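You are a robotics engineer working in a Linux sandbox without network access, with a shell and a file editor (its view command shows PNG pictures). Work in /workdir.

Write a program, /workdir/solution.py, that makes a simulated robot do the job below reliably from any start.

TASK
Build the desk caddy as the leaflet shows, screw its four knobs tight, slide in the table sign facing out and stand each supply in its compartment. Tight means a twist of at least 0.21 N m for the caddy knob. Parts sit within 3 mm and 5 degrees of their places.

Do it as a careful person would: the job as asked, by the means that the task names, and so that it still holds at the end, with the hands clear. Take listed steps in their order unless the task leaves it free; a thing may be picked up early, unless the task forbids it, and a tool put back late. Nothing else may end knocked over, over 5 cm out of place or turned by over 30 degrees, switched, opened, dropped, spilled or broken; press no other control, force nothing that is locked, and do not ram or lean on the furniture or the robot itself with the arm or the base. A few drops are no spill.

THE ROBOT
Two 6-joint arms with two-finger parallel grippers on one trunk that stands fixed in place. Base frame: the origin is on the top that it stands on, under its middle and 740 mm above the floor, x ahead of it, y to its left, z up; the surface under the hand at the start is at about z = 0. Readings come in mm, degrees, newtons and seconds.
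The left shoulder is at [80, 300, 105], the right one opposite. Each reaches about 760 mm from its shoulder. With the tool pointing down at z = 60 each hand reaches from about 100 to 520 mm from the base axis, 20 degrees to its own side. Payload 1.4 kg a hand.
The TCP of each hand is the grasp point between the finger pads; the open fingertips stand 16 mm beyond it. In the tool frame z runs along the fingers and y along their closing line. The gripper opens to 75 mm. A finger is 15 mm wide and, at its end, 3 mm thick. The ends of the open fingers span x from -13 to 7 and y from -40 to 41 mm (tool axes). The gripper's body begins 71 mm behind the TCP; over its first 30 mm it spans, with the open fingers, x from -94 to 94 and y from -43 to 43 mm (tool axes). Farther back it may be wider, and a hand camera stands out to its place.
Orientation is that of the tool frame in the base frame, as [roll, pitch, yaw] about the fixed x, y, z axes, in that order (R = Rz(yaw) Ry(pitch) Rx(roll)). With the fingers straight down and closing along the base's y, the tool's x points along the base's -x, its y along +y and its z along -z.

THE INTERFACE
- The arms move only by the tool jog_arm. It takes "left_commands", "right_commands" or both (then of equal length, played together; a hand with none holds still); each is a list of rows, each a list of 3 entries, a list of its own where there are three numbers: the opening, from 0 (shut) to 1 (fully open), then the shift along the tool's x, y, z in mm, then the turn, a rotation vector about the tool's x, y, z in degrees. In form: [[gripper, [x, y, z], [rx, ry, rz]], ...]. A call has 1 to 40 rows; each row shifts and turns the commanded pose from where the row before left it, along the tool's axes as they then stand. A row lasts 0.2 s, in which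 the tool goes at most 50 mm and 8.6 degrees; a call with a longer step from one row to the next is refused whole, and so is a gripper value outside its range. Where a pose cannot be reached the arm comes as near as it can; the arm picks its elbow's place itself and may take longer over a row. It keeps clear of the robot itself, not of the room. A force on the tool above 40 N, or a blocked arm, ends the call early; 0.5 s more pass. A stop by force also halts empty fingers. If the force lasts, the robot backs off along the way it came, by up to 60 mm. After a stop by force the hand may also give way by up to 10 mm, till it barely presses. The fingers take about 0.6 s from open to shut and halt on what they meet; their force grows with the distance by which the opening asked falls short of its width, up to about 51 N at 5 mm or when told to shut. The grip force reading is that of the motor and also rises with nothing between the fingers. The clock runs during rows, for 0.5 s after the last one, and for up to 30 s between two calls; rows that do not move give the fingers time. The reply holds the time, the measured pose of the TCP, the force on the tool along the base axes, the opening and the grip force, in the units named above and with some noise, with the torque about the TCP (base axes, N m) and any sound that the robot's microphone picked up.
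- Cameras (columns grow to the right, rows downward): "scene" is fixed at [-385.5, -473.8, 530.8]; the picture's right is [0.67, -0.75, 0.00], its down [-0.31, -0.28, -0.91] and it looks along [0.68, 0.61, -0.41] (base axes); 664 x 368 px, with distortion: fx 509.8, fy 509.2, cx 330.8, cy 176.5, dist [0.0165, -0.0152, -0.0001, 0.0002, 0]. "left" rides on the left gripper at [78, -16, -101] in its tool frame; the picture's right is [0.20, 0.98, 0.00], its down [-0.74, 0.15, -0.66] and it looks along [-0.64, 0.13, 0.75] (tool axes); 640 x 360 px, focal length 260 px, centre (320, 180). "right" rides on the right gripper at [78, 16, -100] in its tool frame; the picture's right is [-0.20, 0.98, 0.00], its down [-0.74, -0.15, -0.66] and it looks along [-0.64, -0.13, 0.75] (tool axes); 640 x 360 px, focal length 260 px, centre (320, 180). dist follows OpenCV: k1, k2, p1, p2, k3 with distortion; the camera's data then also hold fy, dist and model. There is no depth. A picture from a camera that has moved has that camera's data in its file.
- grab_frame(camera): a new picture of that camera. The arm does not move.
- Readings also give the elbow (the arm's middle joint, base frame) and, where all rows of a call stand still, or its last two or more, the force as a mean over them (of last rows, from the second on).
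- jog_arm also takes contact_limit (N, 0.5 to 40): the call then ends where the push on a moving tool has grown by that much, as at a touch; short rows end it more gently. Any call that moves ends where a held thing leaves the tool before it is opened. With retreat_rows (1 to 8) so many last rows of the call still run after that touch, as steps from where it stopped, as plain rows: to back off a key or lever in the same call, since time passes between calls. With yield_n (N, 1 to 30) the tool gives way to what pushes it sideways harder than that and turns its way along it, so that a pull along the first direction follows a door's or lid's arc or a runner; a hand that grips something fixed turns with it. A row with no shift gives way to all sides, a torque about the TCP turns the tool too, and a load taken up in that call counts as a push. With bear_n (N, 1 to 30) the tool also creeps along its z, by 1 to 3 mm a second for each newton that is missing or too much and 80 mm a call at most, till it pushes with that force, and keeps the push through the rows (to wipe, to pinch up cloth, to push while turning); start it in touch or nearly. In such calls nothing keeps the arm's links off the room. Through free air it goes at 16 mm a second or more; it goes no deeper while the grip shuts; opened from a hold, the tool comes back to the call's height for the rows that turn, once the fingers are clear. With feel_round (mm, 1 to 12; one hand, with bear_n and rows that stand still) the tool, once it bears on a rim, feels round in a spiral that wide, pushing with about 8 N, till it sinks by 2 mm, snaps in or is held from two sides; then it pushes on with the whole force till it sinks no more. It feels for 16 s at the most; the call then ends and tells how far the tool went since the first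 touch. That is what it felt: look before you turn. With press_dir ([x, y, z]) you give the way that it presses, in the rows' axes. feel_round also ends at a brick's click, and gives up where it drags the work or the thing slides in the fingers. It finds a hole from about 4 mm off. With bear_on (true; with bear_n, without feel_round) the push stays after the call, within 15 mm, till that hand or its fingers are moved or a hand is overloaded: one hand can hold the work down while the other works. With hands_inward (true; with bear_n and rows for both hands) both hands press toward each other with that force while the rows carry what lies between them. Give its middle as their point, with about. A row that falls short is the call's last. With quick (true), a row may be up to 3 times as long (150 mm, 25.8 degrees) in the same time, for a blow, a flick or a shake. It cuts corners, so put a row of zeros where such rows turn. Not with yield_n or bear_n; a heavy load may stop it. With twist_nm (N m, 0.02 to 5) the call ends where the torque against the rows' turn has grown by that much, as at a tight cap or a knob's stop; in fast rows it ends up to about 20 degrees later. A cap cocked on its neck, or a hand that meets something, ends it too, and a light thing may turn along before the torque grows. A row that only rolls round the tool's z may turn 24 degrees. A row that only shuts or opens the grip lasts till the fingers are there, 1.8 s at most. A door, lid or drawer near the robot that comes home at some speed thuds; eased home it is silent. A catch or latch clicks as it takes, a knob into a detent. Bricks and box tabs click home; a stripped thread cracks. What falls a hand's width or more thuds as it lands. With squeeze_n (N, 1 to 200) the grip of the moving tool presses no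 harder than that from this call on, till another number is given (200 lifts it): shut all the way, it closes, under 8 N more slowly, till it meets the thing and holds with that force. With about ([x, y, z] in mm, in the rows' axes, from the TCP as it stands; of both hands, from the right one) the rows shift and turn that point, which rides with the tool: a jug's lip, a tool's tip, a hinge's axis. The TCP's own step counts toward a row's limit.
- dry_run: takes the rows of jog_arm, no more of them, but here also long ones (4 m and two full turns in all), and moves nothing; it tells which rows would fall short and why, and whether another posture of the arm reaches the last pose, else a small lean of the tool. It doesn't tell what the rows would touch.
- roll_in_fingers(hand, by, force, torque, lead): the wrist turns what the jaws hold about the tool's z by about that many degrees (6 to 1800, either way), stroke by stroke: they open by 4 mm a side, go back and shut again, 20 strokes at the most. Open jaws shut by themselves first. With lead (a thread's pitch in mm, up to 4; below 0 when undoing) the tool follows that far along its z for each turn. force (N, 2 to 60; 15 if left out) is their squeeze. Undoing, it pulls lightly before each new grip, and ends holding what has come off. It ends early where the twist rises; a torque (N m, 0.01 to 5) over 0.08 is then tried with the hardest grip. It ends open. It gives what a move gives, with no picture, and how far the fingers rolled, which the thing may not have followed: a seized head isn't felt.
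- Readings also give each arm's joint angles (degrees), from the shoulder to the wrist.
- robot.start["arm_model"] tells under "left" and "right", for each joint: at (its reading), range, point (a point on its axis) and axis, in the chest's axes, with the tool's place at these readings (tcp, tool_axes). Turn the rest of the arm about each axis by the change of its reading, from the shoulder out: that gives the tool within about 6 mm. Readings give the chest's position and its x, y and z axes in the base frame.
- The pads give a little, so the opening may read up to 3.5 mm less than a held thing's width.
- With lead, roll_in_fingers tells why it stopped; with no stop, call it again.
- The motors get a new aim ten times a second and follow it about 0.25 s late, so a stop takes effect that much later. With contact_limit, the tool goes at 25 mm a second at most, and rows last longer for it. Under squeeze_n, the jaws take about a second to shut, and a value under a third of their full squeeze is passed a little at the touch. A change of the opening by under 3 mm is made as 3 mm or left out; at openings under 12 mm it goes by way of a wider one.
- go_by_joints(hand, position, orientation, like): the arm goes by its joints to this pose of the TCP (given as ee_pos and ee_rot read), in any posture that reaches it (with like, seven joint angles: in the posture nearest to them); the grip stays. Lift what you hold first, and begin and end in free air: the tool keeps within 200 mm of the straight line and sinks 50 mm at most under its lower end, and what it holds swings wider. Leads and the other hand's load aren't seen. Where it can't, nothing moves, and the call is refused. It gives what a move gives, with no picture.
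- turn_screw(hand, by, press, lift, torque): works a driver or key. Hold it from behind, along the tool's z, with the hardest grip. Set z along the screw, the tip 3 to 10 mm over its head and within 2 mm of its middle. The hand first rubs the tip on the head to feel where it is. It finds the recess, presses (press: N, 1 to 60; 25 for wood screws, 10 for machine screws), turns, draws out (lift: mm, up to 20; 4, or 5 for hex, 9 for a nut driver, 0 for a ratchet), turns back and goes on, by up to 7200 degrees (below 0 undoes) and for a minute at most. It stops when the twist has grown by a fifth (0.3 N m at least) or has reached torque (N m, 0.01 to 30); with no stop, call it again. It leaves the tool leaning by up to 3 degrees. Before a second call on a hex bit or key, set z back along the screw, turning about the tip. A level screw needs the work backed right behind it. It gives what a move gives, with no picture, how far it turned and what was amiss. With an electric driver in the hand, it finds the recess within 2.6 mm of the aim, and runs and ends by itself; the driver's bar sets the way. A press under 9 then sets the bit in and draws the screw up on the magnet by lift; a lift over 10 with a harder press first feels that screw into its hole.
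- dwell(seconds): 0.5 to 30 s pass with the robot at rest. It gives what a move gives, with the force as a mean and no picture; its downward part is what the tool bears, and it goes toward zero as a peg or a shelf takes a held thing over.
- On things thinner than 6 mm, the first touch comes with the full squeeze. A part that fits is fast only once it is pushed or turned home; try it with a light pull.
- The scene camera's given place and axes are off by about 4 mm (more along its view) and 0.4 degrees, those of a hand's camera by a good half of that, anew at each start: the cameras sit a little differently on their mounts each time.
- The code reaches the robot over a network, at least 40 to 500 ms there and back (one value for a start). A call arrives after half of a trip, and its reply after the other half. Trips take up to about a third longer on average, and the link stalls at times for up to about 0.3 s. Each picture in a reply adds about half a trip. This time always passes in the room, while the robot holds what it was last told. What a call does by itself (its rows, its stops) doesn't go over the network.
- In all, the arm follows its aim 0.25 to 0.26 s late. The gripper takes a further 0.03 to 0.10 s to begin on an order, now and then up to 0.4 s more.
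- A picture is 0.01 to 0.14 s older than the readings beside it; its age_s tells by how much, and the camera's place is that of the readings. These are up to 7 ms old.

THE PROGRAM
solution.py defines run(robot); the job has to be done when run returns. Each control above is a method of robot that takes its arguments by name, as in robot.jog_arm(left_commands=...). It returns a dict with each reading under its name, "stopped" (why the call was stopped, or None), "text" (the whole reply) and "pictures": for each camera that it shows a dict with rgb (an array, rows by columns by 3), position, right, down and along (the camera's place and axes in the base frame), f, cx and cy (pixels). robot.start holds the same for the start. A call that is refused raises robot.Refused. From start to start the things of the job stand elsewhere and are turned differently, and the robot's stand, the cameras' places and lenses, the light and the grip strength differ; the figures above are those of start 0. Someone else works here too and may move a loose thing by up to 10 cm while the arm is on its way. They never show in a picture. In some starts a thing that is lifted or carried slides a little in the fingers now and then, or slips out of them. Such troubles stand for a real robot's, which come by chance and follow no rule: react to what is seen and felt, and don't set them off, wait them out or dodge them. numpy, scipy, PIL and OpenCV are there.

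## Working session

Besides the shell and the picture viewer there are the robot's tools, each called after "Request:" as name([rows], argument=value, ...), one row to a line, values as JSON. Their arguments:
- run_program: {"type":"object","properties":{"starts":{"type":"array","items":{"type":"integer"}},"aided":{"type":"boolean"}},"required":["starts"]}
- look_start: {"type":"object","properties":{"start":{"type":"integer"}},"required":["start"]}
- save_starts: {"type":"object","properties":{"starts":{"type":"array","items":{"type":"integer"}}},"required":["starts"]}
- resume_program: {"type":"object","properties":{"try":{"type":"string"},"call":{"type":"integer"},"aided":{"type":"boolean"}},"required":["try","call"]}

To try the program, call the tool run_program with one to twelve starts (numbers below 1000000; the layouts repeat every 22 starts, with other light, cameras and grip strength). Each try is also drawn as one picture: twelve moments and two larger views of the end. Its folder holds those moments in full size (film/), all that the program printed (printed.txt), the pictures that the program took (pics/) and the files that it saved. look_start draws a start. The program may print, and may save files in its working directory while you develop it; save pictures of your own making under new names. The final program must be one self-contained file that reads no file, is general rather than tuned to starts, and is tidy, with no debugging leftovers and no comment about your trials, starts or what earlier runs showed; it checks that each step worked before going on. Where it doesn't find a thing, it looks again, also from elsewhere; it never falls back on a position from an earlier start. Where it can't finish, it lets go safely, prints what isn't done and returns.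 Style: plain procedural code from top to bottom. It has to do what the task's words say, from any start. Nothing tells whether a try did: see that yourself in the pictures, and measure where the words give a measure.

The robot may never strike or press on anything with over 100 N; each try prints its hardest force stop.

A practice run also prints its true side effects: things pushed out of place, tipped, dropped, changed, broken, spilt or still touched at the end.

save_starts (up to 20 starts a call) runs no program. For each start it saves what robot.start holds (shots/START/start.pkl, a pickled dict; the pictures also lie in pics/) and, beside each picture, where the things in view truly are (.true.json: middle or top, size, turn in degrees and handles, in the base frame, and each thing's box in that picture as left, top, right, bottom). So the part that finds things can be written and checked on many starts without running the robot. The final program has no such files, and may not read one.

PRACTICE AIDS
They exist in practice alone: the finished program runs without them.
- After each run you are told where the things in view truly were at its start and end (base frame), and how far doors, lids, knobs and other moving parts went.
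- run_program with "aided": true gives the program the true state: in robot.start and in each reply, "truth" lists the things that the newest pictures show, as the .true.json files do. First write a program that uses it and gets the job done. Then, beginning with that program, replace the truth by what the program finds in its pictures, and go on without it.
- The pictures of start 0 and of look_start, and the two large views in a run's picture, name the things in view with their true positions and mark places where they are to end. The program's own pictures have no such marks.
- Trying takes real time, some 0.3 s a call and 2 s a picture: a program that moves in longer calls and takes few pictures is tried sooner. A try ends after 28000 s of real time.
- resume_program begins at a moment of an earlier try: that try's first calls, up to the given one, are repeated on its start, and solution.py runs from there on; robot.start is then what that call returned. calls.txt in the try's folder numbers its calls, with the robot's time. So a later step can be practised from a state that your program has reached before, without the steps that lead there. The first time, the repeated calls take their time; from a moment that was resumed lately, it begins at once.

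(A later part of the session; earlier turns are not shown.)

View /workdir/v/v2.png

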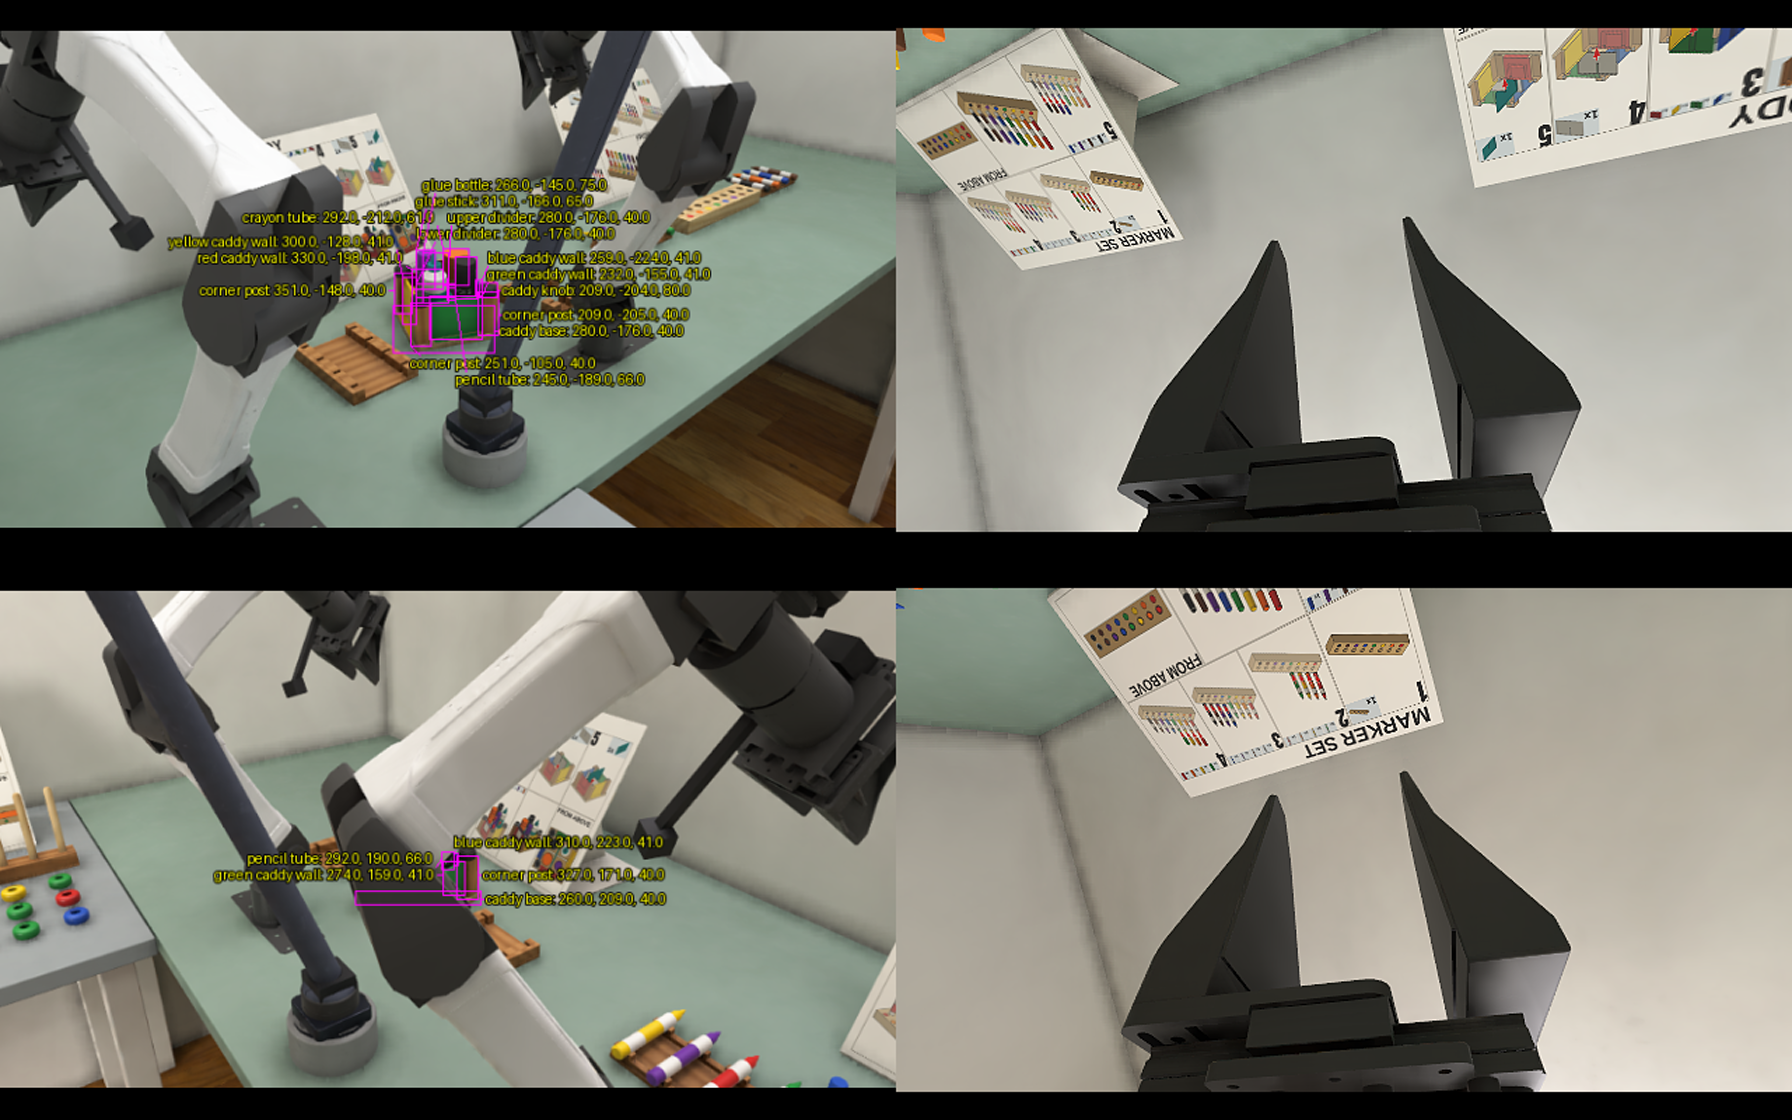

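```bash
cd /workdir && cmp solution.py final_059.py && echo same && wc -l solution.py && ls runs | tail -12 && cat dev/m1.py | head -80
```

```text
same
2451 solution.py
058_start499
058_start500
058_start501
058_start504
058_start517
059_start528
059_start529
059_start531
059_start533
059_start535
059_start537
059_start546
def relink(job):
    job.setdefault('lead',dict.fromkeys(SIDE,np.zeros(6)));job.setdefault('aim known',dict.fromkeys(SIDE,False));job.setdefault('barred',{h:[] for h in SIDE})
    for t in job['things']+job['racks']: t.setdefault('margin',0);t.setdefault('missing',False)
    for t in job['things']: t.setdefault('twists',[0])
    for t in job['things'][1:]:
        k=[k for k in KINDS if k['name']==t['name']][0]
        t.update({a:b for a,b in k.items() if a!='signs'})
    job['caddy']['model']=joined([(BASE,np.eye(4))]+[(t['model'],t['seat']) for t in job['things'] if is_in(t)]) if any(is_in(t) for t in job['things']) else BASE
def main(robot):
    job=new_job(Spy(robot)) if STATE is None else restore(robot)
    if STATE is not None: relink(job)
    if STATE is not None or any(attempt(job,survey) for _ in range(3)):
        for kinds in STEPS[:globals().get('LAST',99)]:
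            if not do_step(job,kinds): break
    finish_job(job)
```

```bash
cd /workdir && cat runs/059_start535/printed.txt | head -40; sed -n 100,135p runs/059_start535/calls.txt | cut -c1-220
```

```text
Trouble: stopped in row 5 (left hand): the arm was blocked
Trouble: stopped in row 35 (left hand): the force on the tool passed its limit at 44 N (the readings are from after the stop)
Trouble: something is in the hand's way
Trouble: the post does not go in
Trouble: something is in the hand's way
Trouble: something is in the hand's way
Trouble: something is in the hand's way
Trouble: something is in the hand's way
Trouble: something is in the hand's way
Trouble: something is in the hand's way
Trouble: something is in the hand's way
Trouble: the green wall does not go back into its rack
The caddy is built and filled.
100 164.1 s grab_frame
101 165.5 s dry_run
102 168.0 s jog_arm
103 168.3 s grab_frame
104 169.8 s dry_run
105 173.8 s jog_arm
106 174.0 s grab_frame
107 175.4 s dry_run
108 177.7 s jog_arm
109 178.0 s grab_frame
110 179.4 s dry_run
111 181.3 s jog_arm
112 181.5 s grab_frame
113 183.2 s dry_run
114 185.6 s jog_arm
115 185.8 s grab_frame
116 187.3 s dry_run
117 193.0 s jog_arm
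118 193.3 s grab_frame
119 194.5 s dry_run
120 199.3 s jog_arm
121 199.5 s grab_frame
122 199.9 s dry_run
123 204.9 s jog_arm
124 205.1 s grab_frame
125 205.6 s dry_run
126 207.2 s jog_arm
127 208.3 s jog_arm
128 209.7 s jog_arm
129 209.9 s grab_frame
130 211.1 s go_by_joints
131 211.3 s dry_run
132 214.5 s jog_arm
133 214.8 s grab_frame
134 216.3 s jog_arm
135 217.7 s jog_arm
```

```bash
cd /workdir && wc -l src/* && cat src/z_main.py && cat tools/build.py && ls dev tools
```

```text
   150 src/a_geometry.py
   104 src/b_models.py
   119 src/bb_kinds.py
   238 src/c_vision.py
   385 src/d_motion.py
   350 src/e_looking.py
    77 src/f_survey.py
   195 src/g_finding.py
   335 src/h_planning.py
   411 src/i_skills.py
   112 src/z_main.py
  2476 total
# ---------------------------------------------------------------- the job

def new_job(robot):
    caddy = dict(name="caddy", model=BASE, rest=np.eye(4), signs=np.zeros(1), rack=False, margin=0, state="lost")
    job = {"robot": robot, "reading": robot.start, "random": np.random.default_rng(0), "troubles": 0,
           "caddy": caddy, "things": [caddy] + [dict(kind, state="lost", missing=False) for kind in KINDS for _ in range(kind["count"])],
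           "racks": [], "hands": list(SIDE), "at work": None, "held": dict.fromkeys(SIDE),
           "error": dict.fromkeys(SIDE, arm_error(0 * USUAL_ERRORS)), "tint": dict.fromkeys(SIDE, USUAL_TINT),
           "opening": dict.fromkeys(SIDE, 75), "lead": dict.fromkeys(SIDE, np.zeros(6)), "aim known": dict.fromkeys(SIDE, False),
           "failed at": {hand: [] for hand in SIDE}, "aim": {}, "mount": {}}
    for hand in SIDE:
        picture = robot.start["pictures"][hand]
        axes = Rotation.from_matrix(np.array([picture["right"], picture["down"], picture["along"]]).T).as_matrix()
        job["mount"][hand] = inv(read_pose(robot.start, hand)) @ pose(picture["position"], axes)
        job["aim"][hand] = motor_joints(job, hand)
    return job


def attempt(job, action, *arguments):
    """Runs an action and recovers from a mishap; tells whether it went without one."""
    try:
        action(job, *arguments)
        return True
    except (RuntimeError, job["robot"].Refused) as trouble:
        print("Trouble:", trouble)
        if action is not recover:
            attempt(job, recover)
        return False


def recover(job):
    """After a mishap, notes whether the hand still has its thing, lets go of anything else and lifts the hand clear."""
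    hand = job["at work"]
    if hand:
        job["failed at"][hand].append(job["aim"][hand])
        thing, width = job["held"][hand], job["reading"][hand + "_gripper_width"]
        if thing and width < max(1.2, thing["thickness"] - 5):
            job["held"][hand], thing["state"] = None, "lost"
        elif thing and thing["state"] == "threaded":
            job["held"][hand] = None
            build_in(job, thing, thing["seat"], "started")
        if not job["held"][hand] and job["opening"][hand] == 0 and width > 1.2:
            set_opening(job, hand, width + WAY_OUT, rest=3)
        start = true_pose(job, hand, job["aim"][hand])
        path = straight_path(job, hand, start, raised(start, np.clip(150 - start[Z, 3], 5, 70)), 10)
        drive(job, hand, path[np.minimum.accumulate(joint_room(path)) > 1])


def advance(job, things):
    """Does the next action toward building in one of these things; a lost one is looked for at once and again at last."""
    for thing in [job["caddy"]] + things:
        if thing["state"] == "lost" and (thing is job["caddy"] or not thing["missing"] or all(t["missing"] for t in things)):
            thing["missing"] = True
            search(job, thing)
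        thing["missing"] = thing["state"] == "lost"
    for thing in pushed_aside(job):
        thing["state"] = "lost"
        search(job, thing)
    action, plan = choose(job, [t for t in things if t["state"] != "lost"])
    action(job, *plan)


def build_one(job, things):
    """Builds in one of these things, trying again after mishaps; tells whether that worked."""
    job["troubles"] = 0
    forget_failures(job)
    for _ in range(60):
        checkpoint(job, "before " + things[0]["name"])
        job["troubles"] += not attempt(job, advance, things)
        if any(t["state"] == "built" for t in things):
            return True
        if job["troubles"] > 8:
            break
    return False


def do_step(job, kinds):
    """Builds in all things of these kinds; tells whether they are all in."""
    names = [kind["name"] for kind in kinds]
    while True:
        left = [t for t in job["things"] if t["name"] in names and t["state"] != "built"]
        if not left or not build_one(job, left):
            return not left


def put_away(job, hand):
    """Sets down what the hand still holds."""
    spots = free_spots(job, job["held"][hand], 300)
    tools = spots @ inv(job["held"][hand]["grip"])
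    set_down(job, hand, spots[strain(job, hand, np.stack([tools, raised(tools, 50)], 1), 50).argmin()])


def finish_job(job):
    """Frees and parks the hands; a plate that does not go back into its rack is left on the table."""
    for hand in sorted(SIDE, key=lambda hand: hand != job["at work"]):
        for tries in range(4):
            if job["held"][hand]:
                if tries > 1:
                    job["held"][hand].update(rack=False, rests=[np.eye(4)])
                attempt(job, put_away, hand)
        any(attempt(job, park, hand) for _ in range(2))
    left = [t["name"] for t in job["things"][1:] if t["state"] != "built"]
    print("Not done: " + ", ".join(left) if left else "The caddy is built and filled.")


def run(robot):
    job = new_job(robot)
    if any(attempt(job, survey) for _ in range(3)):
        for kinds in STEPS:
            if not do_step(job, kinds):
                break
    finish_job(job)
import sys,glob,zlib,base64
# build.py [dev/exp.py [RUNDIR CALL]]  -> solution.py ; without arguments the clean final file
src=''.join(open(f).read() for f in sorted(glob.glob('/workdir/src/*.py')))
if len(sys.argv)>1:
    src+='\n'+open('/workdir/dev/hooks.py').read()
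    if len(sys.argv)>2:
        d=glob.glob(f'/workdir/runs/{sys.argv[2]}*')[0]
        src+=f"\nSTATE_CALL={sys.argv[3]}\nSTATE='{base64.b64encode(zlib.compress(open(f'{d}/ck_{sys.argv[3]}.pkl','rb').read())).decode()}'\n"
    else: src+='\nSTATE=None\n'
    src+=open(sys.argv[1]).read()
    src+='''
def run(robot):
    try: main(robot)
    except Exception: traceback.print_exc(file=__import__('sys').stdout)
    finally: finish()
'''
else:
    import re
    src=re.sub(r'(?m)^ *(note|checkpoint)\(.*\n','',src).rstrip()+'\n'
compile(src,'solution.py','exec');open('/workdir/solution.py','w').write(src);print(len(src.splitlines()),'lines')
dev:
bench.py
cal.pkl
dbg.py
drives.pkl
e1.py
e2.py
e3.py
e4.py
e5.py
e6.py
f1.py
fr1.py
fr2.py
g1.py
g2.py
g3.py
g4.py
g5.py
g6.py
g7.py
g8.py
g9.py
hooks.py
job1.pkl
job17.pkl
job3.pkl
job8.pkl
k1.py
lay.py
lib0.py
m1.py
m2.py
m3.py
m4.py
m5.py
map.py
models0.py
off.py
p1.py
r1.py
r2.py
r3.py
r4.py
replay.py
s1.py
s2.py
s3.py
sc.pkl
sc1.py
sc10.py
sc2.pkl
sc2.py
sc3.py
sc4.py
sc5.py
sc6.py
sc7.py
sc8.py
sc9.py
scfit.pkl
sim.py
stub0.py
t1.py
t10.py
t11.py
t12.py
t13.py
t14.py
t15.py
t16.py
t17.py
t18.py
t2.py
t3.py
t4.py
t5.py
t6.py
t7.py
t8.py
t9.py
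txt.py
u1.py
u10.py
u11.py
u12.py
u2.py
u3.py
u4.py
u5.py
u6.py
u7.py
u8.py
u9.py
v1.py
v2.py
v3.py
v4.py
v5.py
v6.py
v7.py
v8.py
v9.py
vis0.py
w1.py
w10.py
w2.py
w3.py
w4.py
w5.py
w6.py
w7.py
w8.py
w9.py
x1.py
x10.py
x11.py
x2.py
x3.py
x4.py
x5.py
x6.py
x7.py
x8.py
x9.py
y1.py
y10.py
y11.py
y12.py
y13.py
y14.py
y15.py
y16.py
y17.py
y18.py
y19.py
y2.py
y20.py
y21.py
y3.py
y4.py
y5.py
y6.py
y7.py
y8.py
y8b.py
y9.py
z1.py
z10.py
z11.py
z12.py
z13.py
z14.py
z2.py
z20.py
z21.py
z22.py
z3.py
z4.py
z5.py
z6.py
z7.py
z8.py
z9.py

tools:
build.py
crop.py
ed.py
ends.py
ev.sh
kin0.py
mont.py
nt.sh
plot.py
pr.sh
show.py
```

```bash
cd /workdir && cat src/d_motion.py
```

```text
# ---------------------------------------------------------------- where the hands really are

def read_pose(reading, hand):
    return pose(reading[hand + "_ee_pos"], Rotation.from_euler("xyz", reading[hand + "_ee_rot"], degrees=True).as_matrix())


def motor_joints(job, hand):
    return joints_for(hand, read_pose(job["reading"], hand))


def arm_error(x):
    """How a real arm differs from its readings: the pose of its stand, its joints' offsets and a bend at its hand."""
    return pose(x[6:9], spin(X, x[11]) @ spin(Y, x[12])), x[:6], pose(R=spin(X, x[9]) @ spin(Y, x[10]))


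def true_pose(job, hand, q=None):
    """The fingers' real pose at these motor readings, or at the present ones."""
    stand, offsets, bend = job["error"][hand]
    return stand @ tool_at(hand, (motor_joints(job, hand) if q is None else q) + offsets) @ bend


def joints_to_reach(job, hand, T):
    """The motor readings at which the fingers really have the pose T."""
    stand, offsets, bend = job["error"][hand]
    return joints_for(hand, inv(stand) @ T @ inv(bend)) - offsets


def held_up(job, hand):
    """How far the hand is above its aim."""
    return (true_pose(job, hand) - true_pose(job, hand, job["aim"][hand]))[Z, 3]


def other(hand):
    return "left" if hand == "right" else "right"


# ---------------------------------------------------------------- keeping clear

FINGER_BALLS = np.array([(3, 1.5, 13, 3), (-5, 1.5, 7, 3), (4, 2.5, 2, 4), (-15, 2, 0, 4), (2, 3, -12, 6), (-12, 3, -12, 6),
                         (-24, 2, -12, 6), (0, 6, -28, 9), (-18, 5, -28, 9), (-37, 4, -28, 8), (0, 10, -47, 13),
                         (-26, 8, -47, 12), (-52, 6, -50, 12), (2, 13, -60, 14), (-34, 11, -62, 14),
                         (-62, 12, -59, 14), (-85, 14, -60, 14)])
BODY_BALLS = np.array([(x, y, -90, 24) for x in (-70, -38, -4) for y in (-20, 20)] + [(-44, 0, -125, 45), (40, 0, -112, 16)])
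LINK_RADII = np.array([20, 34, 40] + [44] * 9 + [41])
MAST_BALLS = np.array([(0, 0, 5, 52), (0, 0, 55, 38)] + [(-0.34 * (z - 60), 0, z, 28) for z in range(90, 620, 30)])
COLUMN_BALLS = np.array([(60, y, z, 38) for y in (-300, 300) for z in (15, 45, 75, 105)])
FINGER_ZONES = np.array([(-3, -1, 9, 7), (-34, 6, -27, 10), (-1, 3, -50, 19), (-80, 12, -62, 16)])
HAND_ZONES = np.array([(-47, 18, -133, 63), (-38, -18, -73, 32), (-20, 2, -103, 50), (-44, -26, -169, 53), (82, -19, -101, 12)])
FIXED_ZONES = np.array([(65, y, 36, 39) for y in (-376, -224, 224, 376)] + [(59, y, 72, 45) for y in (-300, 300)]
                       + [(-1, 0, 29, 55), (-10, 0, 73, 44)] + [(-0.34 * (z - 65), 0, z, 29) for z in range(90, 400, 25)])
SHOULDER_ZONES = np.array([(-13, 0, -7, 58)])
UPPER_ARM_ZONES = np.array([(7, 0, 24, 43), (-1, 0, 85, 39), (-23, 0, 158, 55), (0, 0, 230, 36)])
PARKED = np.array([-15, -30, 85, 75, 90, 0.0])
LEAFLET_SLOPE, LEAFLET_HEIGHT, WRIST_OFF_AXIS = 0.4, 290, 65
NEAREST_LEAFLET, NEAREST_WALL, NEAREST_BACK_WALL = 400, 570, 600
OVER_EVERYTHING, OVER_CLUTTER, BLOCKED = 145, 65, 100
UNKNOWN_ROOM = {"far edge": ([0], [NEAREST_LEAFLET]), "back wall": NEAREST_BACK_WALL,
                "side edges": (-NEAREST_WALL, NEAREST_WALL), "floor": OVER_EVERYTHING}


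def on_both_fingers(balls, width):
    return np.vstack([balls * [1, side, 1, 1] + [0, side * width / 2, 0, 0] for side in (1, -1)])


def arm_balls(job, hand, q, width):
    """Centres and radii of balls that cover the hand, and of balls that cover the arm's links."""
    stand, offsets, _ = job["error"][hand]
    joints = [apply(stand, joint) for joint in arm_chain(hand, q + offsets)[0]]
    local = np.vstack([on_both_fingers(FINGER_BALLS, width), BODY_BALLS, [*apply(job["mount"][hand], np.array([0, 0, -10])), 28]])
    links = joints[:1] + [a + (b - a) * (k + 1) / count for a, b, count in zip(joints, joints[1:], (5, 5, 1, 1)) for k in range(count)]
    return (apply(true_pose(job, hand, q), local[:, :3]), local[:, 3]), (np.stack(links, -2), LINK_RADII)


def gap_to_thing(thing, centres, radii):
    """For each row of balls, the least gap to the thing."""
    model, local = thing["model"], apply(inv(thing["pose"]), centres.reshape(-1, 3)).T[:, None].copy()
    x, y, radius, bottom, top, _ = model["cylinders"].T[..., None]
    beyond_boxes = np.maximum(model["low"].T[..., None] - local, local - model["high"].T[..., None])
    beyond_cylinders = np.stack([np.hypot(local[X] - x, local[Y] - y) - radius, np.maximum(bottom - local[Z], local[Z] - top)])
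    gaps = [np.sqrt(np.square(np.maximum(d, 0)).sum(0)) + np.minimum(d.max(0), 0) for d in (beyond_boxes, beyond_cylinders)]
    return (np.vstack(gaps).min(0).reshape(centres.shape[:-1]) - radii).min(-1)


def gap_to_balls(centres, radii, other_centres, other_radii):
    distance = np.sqrt(sum(np.square(centres[..., None, :, k] - other_centres[..., :, None, k]) for k in (X, Y, Z)))
    return ((distance - np.reshape(other_radii, (-1, 1))).min(-2) - radii).min(-1)


def gap_to_zones(hand, q, width):
    """The gap by the robot's own rule, which keeps wide zones round its hand clear of those round its other parts."""
    own = np.vstack([on_both_fingers(FINGER_ZONES, width), HAND_ZONES * [1, SIDE[hand], 1, 1]])
    centres = apply(tool_at(hand, q), own[:, :3])
    elbow_room = 150.5 + 0.23 * q[..., 1] - q[..., 2]
    gaps = [3 * elbow_room, gap_to_balls(centres, own[:, 3], FIXED_ZONES[:, :3], FIXED_ZONES[:, 3])]
    for arm, angles in ((hand, q), (other(hand), PARKED)):
        shoulder = pose(arm_root(arm), spin(Z, -SIDE[arm] * angles[..., 0])) @ pose([SHOULDER_OUT, 0, 0])
        for frame, zones in ((shoulder, SHOULDER_ZONES), (shoulder @ pose(R=spin(Y, angles[..., 1])), UPPER_ARM_ZONES)):
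            gaps.append(gap_to_balls(centres, own[:, 3], apply(frame, zones[:, :3]), zones[:, 3]))
    return np.min(gaps, 0)


def gap_to_room(job, centres, radii):
    """Clearance from the leaflets that lean at the far side of the table and from the walls."""
    x, y, z = np.moveaxis(centres, -1, 0)
    ahead = {aside: (np.interp(y + aside, *job["far edge"]) + LEAFLET_SLOPE * z - x) / np.hypot(1, LEAFLET_SLOPE)
             for aside in (0, -15, 15, -30, 30)}
    leaflet = np.minimum.reduce([ahead[0]] + [np.hypot(np.maximum(gap, 0), aside) for aside, gap in ahead.items()])
    right, left = job["side edges"]
    return (np.minimum.reduce([np.maximum(leaflet, z - LEAFLET_HEIGHT), job["back wall"] - x, left - y, y - right]) - radii).min(-1)


def gap_to_fixtures(job, centres, radii):
    """Clearance from the room and from the camera's mast."""
    return np.minimum(gap_to_room(job, centres, radii), gap_to_balls(centres, radii, MAST_BALLS[:, :3], MAST_BALLS[:, 3]))


def gap_to_things(job, centres, radii, ignore=None):
    """For each row of balls, the least gap to what stands on the table."""
    gap = np.full(len(centres), 999.0)
    for thing in standing_things(job) + job["racks"]:
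        near = np.linalg.norm(centres - thing["pose"][:3, 3], axis=-1) - radii < 190
        rows, columns = near.any(1), near.any(0)
        if rows.any() and thing is not ignore:
            gap[rows] = np.minimum(gap[rows], gap_to_thing(thing, centres[rows][:, columns], radii[columns] + thing["margin"]))
    return gap


def clearance(job, hand, q, width, load=None, ignore=None):
    """For each row of q, the least gap from the arm and its load to anything else, and their least height."""
    (centres, radii), (links, link_radii) = arm_balls(job, hand, q, width)
    if load:
        carried = apply(true_pose(job, hand, q) @ load["grip"], load["model"]["points"][::3])
        centres, radii = np.concatenate([centres, carried], -2), np.r_[radii, np.zeros(carried.shape[-2])]
    lowest = (centres[..., Z] - radii).min(-1)
    gaps = [gap_to_balls(centres, radii, COLUMN_BALLS[:, :3], COLUMN_BALLS[:, 3]),
            gap_to_balls(centres, radii, links[..., :5, :], 22), gap_to_zones(hand, q, width) + min(job["troubles"] - 3, 0),
            ((arm_chain(hand, q)[0][3] - arm_root(hand)) * spin(Z, -SIDE[hand] * q[..., 0])[..., X]).sum(-1) - WRIST_OFF_AXIS]
    centres, radii = np.concatenate([centres, links], -2), np.r_[radii, link_radii]
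    gaps += [gap_to_fixtures(job, centres, radii), gap_to_things(job, centres, radii, ignore)]
    for their_centres, their_radii in arm_balls(job, other(hand), PARKED, 75):
        gaps.append(gap_to_balls(centres, radii, their_centres[::2], their_radii[::2] + 20 * (their_centres[::2, Z] > 200)))
    return np.nan_to_num([np.min(gaps, 0), lowest], nan=-999)


def standing_things(job):
    """What stands on the table by itself; parts that are built in belong to the caddy's shape."""
    return [t for t in job["things"] if t["state"] == "loose"]


# ---------------------------------------------------------------- moving

FRICTION = np.array([0.2, 0.42, 0.47, 0.38, 0.35, 0.3])
DEGREES_PER_NM = np.array([0.72, 0.72, 0.72, 5.7, 5.7, 5.7])


def friction_at(q):
    """By how many degrees each joint trails its motor; at the shoulder that grows with the reach."""
    return FRICTION + [0, max(0.55 * np.sin(np.radians(q[1])), -0.25), 0, 0, 0, 0]


def pressing(job, hand, tools, force):
    """The aims with which the hand, held by a knob in these poses, presses down on the caddy with this force.

    It leans toward the caddy's middle, since the caddy turns easily while the load is on one corner.
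    """
    q, point = joints_to_reach(job, hand, tools), 0.4 * tools[:, None] + 0.6 * job["caddy"]["pose"]
    point[..., Z, 3] = tools[:, None, Z, 3]
    nudged = true_pose(job, hand, q[:, None] + np.degrees(0.001) * np.eye(6)) @ inv(tools[:, None]) @ point
    return q + force * (point - nudged)[..., Z, 3] * DEGREES_PER_NM


def rows_through(job, hand, postures):
    poses, opening = tool_at(hand, postures), float(np.clip(job["opening"][hand] / 75, 0, 1))
    return [[opening, step[:3].tolist(), step[3:].tolist()] for step in map(offset, poses[:-1], poses[1:])]


def motor_path(job, hand, path, haste=1):
    """What the motors are told so that the joints follow this path: each is kept ahead by its friction."""
    aim, lead = job["aim"][hand], job["lead"][hand]
    sent = [aim + lead]
    for q in path:
        aim, lead = q, np.clip(lead + 10 * (q - aim), -friction_at(q), friction_at(q))
        sent.extend(joint_path(hand, sent[-1], aim + lead, 49 * haste, 8.4 * haste))
    return sent, aim, lead


def drive(job, hand, path, rest=1, **options):
    """Leads the arm through these joint angles and lets it come to rest.

    Returns whether a twist that was asked for ended the move; any other stop is a mishap.
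    """
    sent, aim, lead = motor_path(job, hand, path, 3 if "quick" in options else 1)
    rows = rows_through(job, hand, sent + sent[-1:] * rest)
    for first in range(0, len(rows), 40):
        job["reading"] = job["robot"].jog_arm(**{hand + "_commands": rows[first:first + 40]}, **options)
        stop = job["reading"]["stopped"] or "out of reach" in job["reading"]["text"] and "a pose is out of reach"
        if stop:
            job["aim"][hand], job["lead"][hand], job["aim known"][hand] = motor_joints(job, hand), np.zeros(6), False
            if "twist_nm" in options and ("twist" in stop or "torque" in stop):
                return True
            raise RuntimeError(stop.split(";")[0])
    job["aim"][hand], job["lead"][hand] = aim, lead
    return False


def renew_aim(job, hand):
    """Tells the motors outright where to be: at the start and after a stop their aim is known only roughly."""
    q = np.clip(job["aim"][hand], LOWEST, HIGHEST)
    T = tool_at(hand, q)
    job["reading"] = job["robot"].go_by_joints(hand=hand, position=T[:3, 3].tolist(), like=np.insert(q, 2, 0).tolist(),
                                               orientation=Rotation.from_matrix(T[:3, :3]).as_euler("xyz", degrees=True).tolist())
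    job["aim"][hand], job["lead"][hand], job["aim known"][hand] = q, np.zeros(6), True


def would_follow(job, hand, path):
    """Asks the robot whether the arm would follow this path, without meeting the robot itself."""
    sent = np.array(motor_path(job, hand, path)[0])
    postures = sent[np.linspace(0, len(sent) - 1, min(len(sent), 41)).round().astype(int)]
    return "fall short" not in job["robot"].dry_run(**{hand + "_commands": rows_through(job, hand, postures)})["text"]


def joint_path(hand, start, end, mm=42, degrees=7.5):
    """Joint angles from start to end, in even steps no longer than given."""
    fine = tool_at(hand, np.linspace(start, end, 13))
    steps = offset(fine[:-1], fine[1:]) * 12
    count = max(np.linalg.norm(steps[:, :3], axis=1).max() / mm, np.linalg.norm(steps[:, 3:], axis=1).max() / degrees)
    return np.linspace(start, end, int(count) + 2)[1:]


def straight_path(job, hand, start, end, mm=30, degrees=6):
    """Motor angles that lead the fingers straight from one real pose to another."""
    step = offset(start, end)
    count = int(max(np.linalg.norm(step[:3]) / mm, np.linalg.norm(step[3:]) / degrees)) + 1
    return joints_to_reach(job, hand, between(start, end, count))


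def move_straight(job, hand, goal, mm=30, degrees=6, **options):
    path = straight_path(job, hand, true_pose(job, hand, job["aim"][hand]), goal, mm, degrees)
    if joint_room(path).min() < -7:
        raise RuntimeError("a pose is out of reach")
    drive(job, hand, np.clip(path, LOWEST + 0.5, HIGHEST - 0.5), **options)


def lifted(hand, q, height, inward):
    """A posture with the wrist higher and nearer to the arm's root; the hand tilts outward as far as it has to."""
    T = tool_at(hand, q)
    wrist = apply(T, WRIST_IN_TOOL)
    out = (wrist - arm_root(hand)) * [1, 1, 0]
    reach = np.linalg.norm(out)
    goal = wrist + [0, 0, height] - out / reach * min(inward, reach - 170)
    for tilt in range(0, 70, 5):
        R = Rotation.from_rotvec(np.cross(out / reach, [0, 0, 1]) * tilt, degrees=True).as_matrix() @ T[:3, :3]
        higher = joints_for(hand, pose(goal - R @ WRIST_IN_TOOL, R))
        if joint_room(higher) > min(3.0, joint_room(q)):
            return higher
    return q


def path_through(hand, stops, *steps):
    return np.vstack([joint_path(hand, a, b, *steps) for a, b in zip(stops, stops[1:])])


def risk_of(job, hand, stops):
    """How much room the way through these postures lacks: 0 if it is wide and high, under 1 if it is wide.

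    From BLOCKED on it may not be taken. Near its ends no more room is asked for than the ends have.
    """
    fine = np.vstack([stops[0], path_through(hand, stops, 15, 5)])
    places, width = tool_at(hand, fine)[:, :3, 3], max(job["opening"][hand], job["reading"][hand + "_gripper_width"])
    from_ends = np.linalg.norm(places[:, None] - places[[0, -1]], axis=2)
    gaps, heights = clearance(job, hand, fine, width, job["held"][hand])

    def lack(room, wanted, less, growth):
        return np.maximum(np.minimum(wanted, (room[[0, -1]] - less + growth * from_ends).min(1)) - room, 0)

    missing, narrow = lack(gaps, 6, 2, 0.1) + lack(heights, job["floor"], 4, 0.4), lack(gaps, 22, 2, 0.1)
    return (missing.any() * BLOCKED + 4 * (missing.max() + missing.mean()) + narrow.any() + narrow.max() + narrow.mean()
            + lack(heights, OVER_EVERYTHING, 4, 0.4).any() / 2)


def eased_way(job, hand, stops):
    """The risk and the stops of a way with more room, found by shifting those between its ends by chance."""
    stops = np.array([stops[0]] + [(a * (2 - k) + b * k) / 2 for a, b in zip(stops, stops[1:]) for k in (1, 2)])
    risk = risk_of(job, hand, stops)
    for spread in [4, 9, 20] * 45:
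        first, last = np.sort(job["random"].integers(1, len(stops) - 1, 2))
        other_stops, shift = stops.copy(), job["random"].normal(0, spread, 6) * (job["random"].random(6) < 0.5)
        other_stops[first:last + 1] = np.clip(stops[first:last + 1] + shift, LOWEST + 3, HIGHEST - 3)
        other_risk = risk_of(job, hand, other_stops)
        if other_risk < risk:
            risk, stops = other_risk, other_stops
        if risk < 1:
            break
    return risk, stops


def free_ways(job, hand, start, end):
    """Stops for ways between two postures that keep clear of everything, those with the most room first."""
    ways = []
    for height, inward in ((0, 0), (40, 0), (80, 0), (130, 0), (80, 100), (180, 60), (130, 200), (40, -70), (130, -70), (220, 300)):
        stops = [start, lifted(hand, start, height, inward), lifted(hand, end, height, inward), end] if height else [start, end]
        ways.append((risk_of(job, hand, stops), stops))
        if ways[-1][0] == 0:
            yield stops
    ways.sort(key=lambda way: way[0])
    yield from [stops for risk, stops in ways if 0 < risk < 1]
    for risk, stops in (eased_way(job, hand, stops) for risk, stops in [way for way in ways if way[0] >= 1][:3]):
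        note("eased way", risk)
        if risk < BLOCKED:
            yield stops


def travel_if_free(job, hand, q):
    """Takes the arm through free air to this posture, with the other one parked; tells whether there was a way."""
    if not job["aim known"][hand]:
        renew_aim(job, hand)
    for stops in free_ways(job, hand, job["aim"][hand], q):
        path = path_through(hand, stops)
        if job["at work"] == other(hand):
            park(job, other(hand))
        if would_follow(job, hand, path):
            job["at work"] = hand
            drive(job, hand, path)
            return True
    return False


def travel(job, hand, q):
    if not travel_if_free(job, hand, q):
        job["failed at"][hand].append(q)
        raise RuntimeError("there is no free way")


def set_opening(job, hand, width, **options):
    job["opening"][hand] = width
    drive(job, hand, [], **options)


def park(job, hand):
    travel(job, hand, PARKED)
    job["at work"] = None


def usual_lag(lags):
    return np.mean([lag for lag, _ in lags[-4:]], 0)


def approach(job, hand, goal, lags, back):
    """Backs off and comes to the goal with every joint under way in the direction that it will keep.

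    The joints then end with much the same lag behind the aim each time; lags collects it.
    """
    q = joints_to_reach(job, hand, goal)
    run_up = joints_to_reach(job, hand, pose(back) @ goal) - q
    sense = lags[0][1] if lags else np.where(run_up < 0, -1, 1)
    q = q + (usual_lag(lags) if lags else 0)
    aways = q + sense * np.maximum(np.outer([1, 0.6, 0.3], np.abs(run_up)), 0.7)
    away = aways[np.minimum(joint_room(aways), 0).argmax()]
    if not min(joint_room(q), joint_room(away)) > -1:
        raise RuntimeError("a pose is out of reach")
    drive(job, hand, np.vstack([joint_path(hand, job["aim"][hand], away, 25, 5), [away], joint_path(hand, away, q, 3, 0.8)]))
    lags.append((job["aim"][hand] - motor_joints(job, hand), sense))
    note("lag", lags[-1][0] * -sense, (true_pose(job, hand, q) - true_pose(job, hand))[:3, 3])
    if np.linalg.norm((true_pose(job, hand, q) - true_pose(job, hand))[:3, 3]) > 14:
        raise RuntimeError("something is in the hand's way")


def settle(job, hand, goal, allowed):
    """Corrects the aim a little till the fingers are this near to the goal; tells whether they came near."""
    for _ in range(5):
        miss = np.abs(offset(goal, true_pose(job, hand)))
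        note("settle", offset(goal, true_pose(job, hand)))
        if (miss < allowed).all() or held_up(job, hand) > 7 or not is_near(goal, true_pose(job, hand, job["aim"][hand]), 14):
            break
        move = joints_to_reach(job, hand, goal) - motor_joints(job, hand)
        drive(job, hand, joint_path(hand, job["aim"][hand], job["aim"][hand] + move * (np.abs(move) > 0.08), 4, 3))
    return (np.abs(offset(goal, true_pose(job, hand))) < 2 * np.array(allowed)).all()


def carry_on(job, hand, shift, mm=8, **options):
    """Moves the aim straight on by this shift in the room's axes."""
    start = true_pose(job, hand, job["aim"][hand])
    move_straight(job, hand, pose(shift) @ start, mm, **options)
```

```bash
cd /workdir && grep -n "STEPS" src/*.py | head; cat dev/hooks.py; cat tools/nt.sh; (echo "LAST=3"; cat dev/m1.py) > dev/m6.py; python3 tools/build.py dev/m6.py
```

```text
src/bb_kinds.py:116:STEPS = [POSTS, WALLS, LOWERS, UPPERS, KNOBS, SIGNS] + [[supply] for supply in SUPPLIES]
src/z_main.py:109:        for kinds in STEPS:
# ---- dev hooks
import pickle,time,base64,zlib,traceback
np.set_printoptions(precision=2,suppress=True,linewidth=190)
LOG=[];DEV=dict(calls=0,t0=time.time(),t=0,ck=[])
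import builtins
NOTES=open('notes.txt','w')
def note(*a):
    builtins.print(f"[{DEV['calls']} {DEV['t']:.0f}s]",*[round(float(x),2) if isinstance(x,(float,np.floating)) else x for x in a],file=NOTES,flush=True)
def print(*a):
    note(*a);builtins.print(f"[{DEV['calls']}]",*a)
def strip(job): return {k:v for k,v in job.items() if k not in('robot','views')}
def checkpoint(job,name):
    j=strip(job);j['reading']={k:v for k,v in j['reading'].items() if k!='pictures'}
    pickle.dump(j,open(f"ck_{DEV['calls']}.pkl",'wb'));note('CHECKPOINT',name)
class Spy:
    Refused=None
    def __init__(s,robot): s.r=robot;s.start=robot.start;s.Refused=robot.Refused;LOG.append(('start',robot.start))
    def __getattr__(s,n):
        f=getattr(s.r,n)
        def g(**k):
            DEV['calls']+=1;r=f(**k);DEV['t']=r.get('t',DEV['t'])
            if r.get('truth') is not None: DEV['truth']=r['truth']
            if r.get('stopped'): note('STOPPED',n,r['stopped'][:150])
            LOG.append(('call',DEV['calls'],n,k,{a:b for a,b in r.items() if a!='pictures'}))
            return r
        return g
_look=look
def look(job,hand):
    v=_look(job,hand)
    LOG.append(('view',DEV['calls'],dict(png=cv2.imencode('.png',v['rgb'].astype(np.uint8))[1],f=v['focal'],c=v['centre'],hand=hand,tint=job['tint'][hand],free=v['free'],joints=v['joints'],width=job['reading'][hand+'_gripper_width'],tool=v['tool'],camera=v['camera'],
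        things=[{k:(x.copy() if isinstance(x,np.ndarray) else x) for k,x in t.items() if k!='model'} for t in job['things']])))
    return v
_drive=drive
def drive(job,hand,path,rest=1,**o):
    a=job['aim'][hand].copy();q0=motor_joints(job,hand);r=_drive(job,hand,path,rest,**o)
    LOG.append(('drive',DEV['calls'],hand,a,np.array(path),q0,motor_joints(job,hand),o,r));return r
def truth(name): return [(t['centre'],t.get('yaw'),t.get('tilt')) for t in DEV.get('truth',[]) if name in t['name']]
def finish():
    pickle.dump(LOG,open('log.pkl','wb'));note('real time',time.time()-DEV['t0'])
def restore(robot):
    job=pickle.loads(zlib.decompress(base64.b64decode(STATE)));job['robot']=Spy(robot);job['views']=[];DEV['calls']=STATE_CALL;return job
#!/bin/bash
# nt.sh RUNDIR FROM TO [exclude pattern] : notes between two calls
awk -v a=$2 -v b=$3 '{c=substr($1,2)+0; if(c>=a&&c<=b) print}' /workdir/runs/$1/notes.txt | grep -v -E "${4:-^$}" | sed -E 's/  +/ /g; s/\[ /[/g; s/ \]/]/g' | cut -c1-${5:-150}
2541 lines
```

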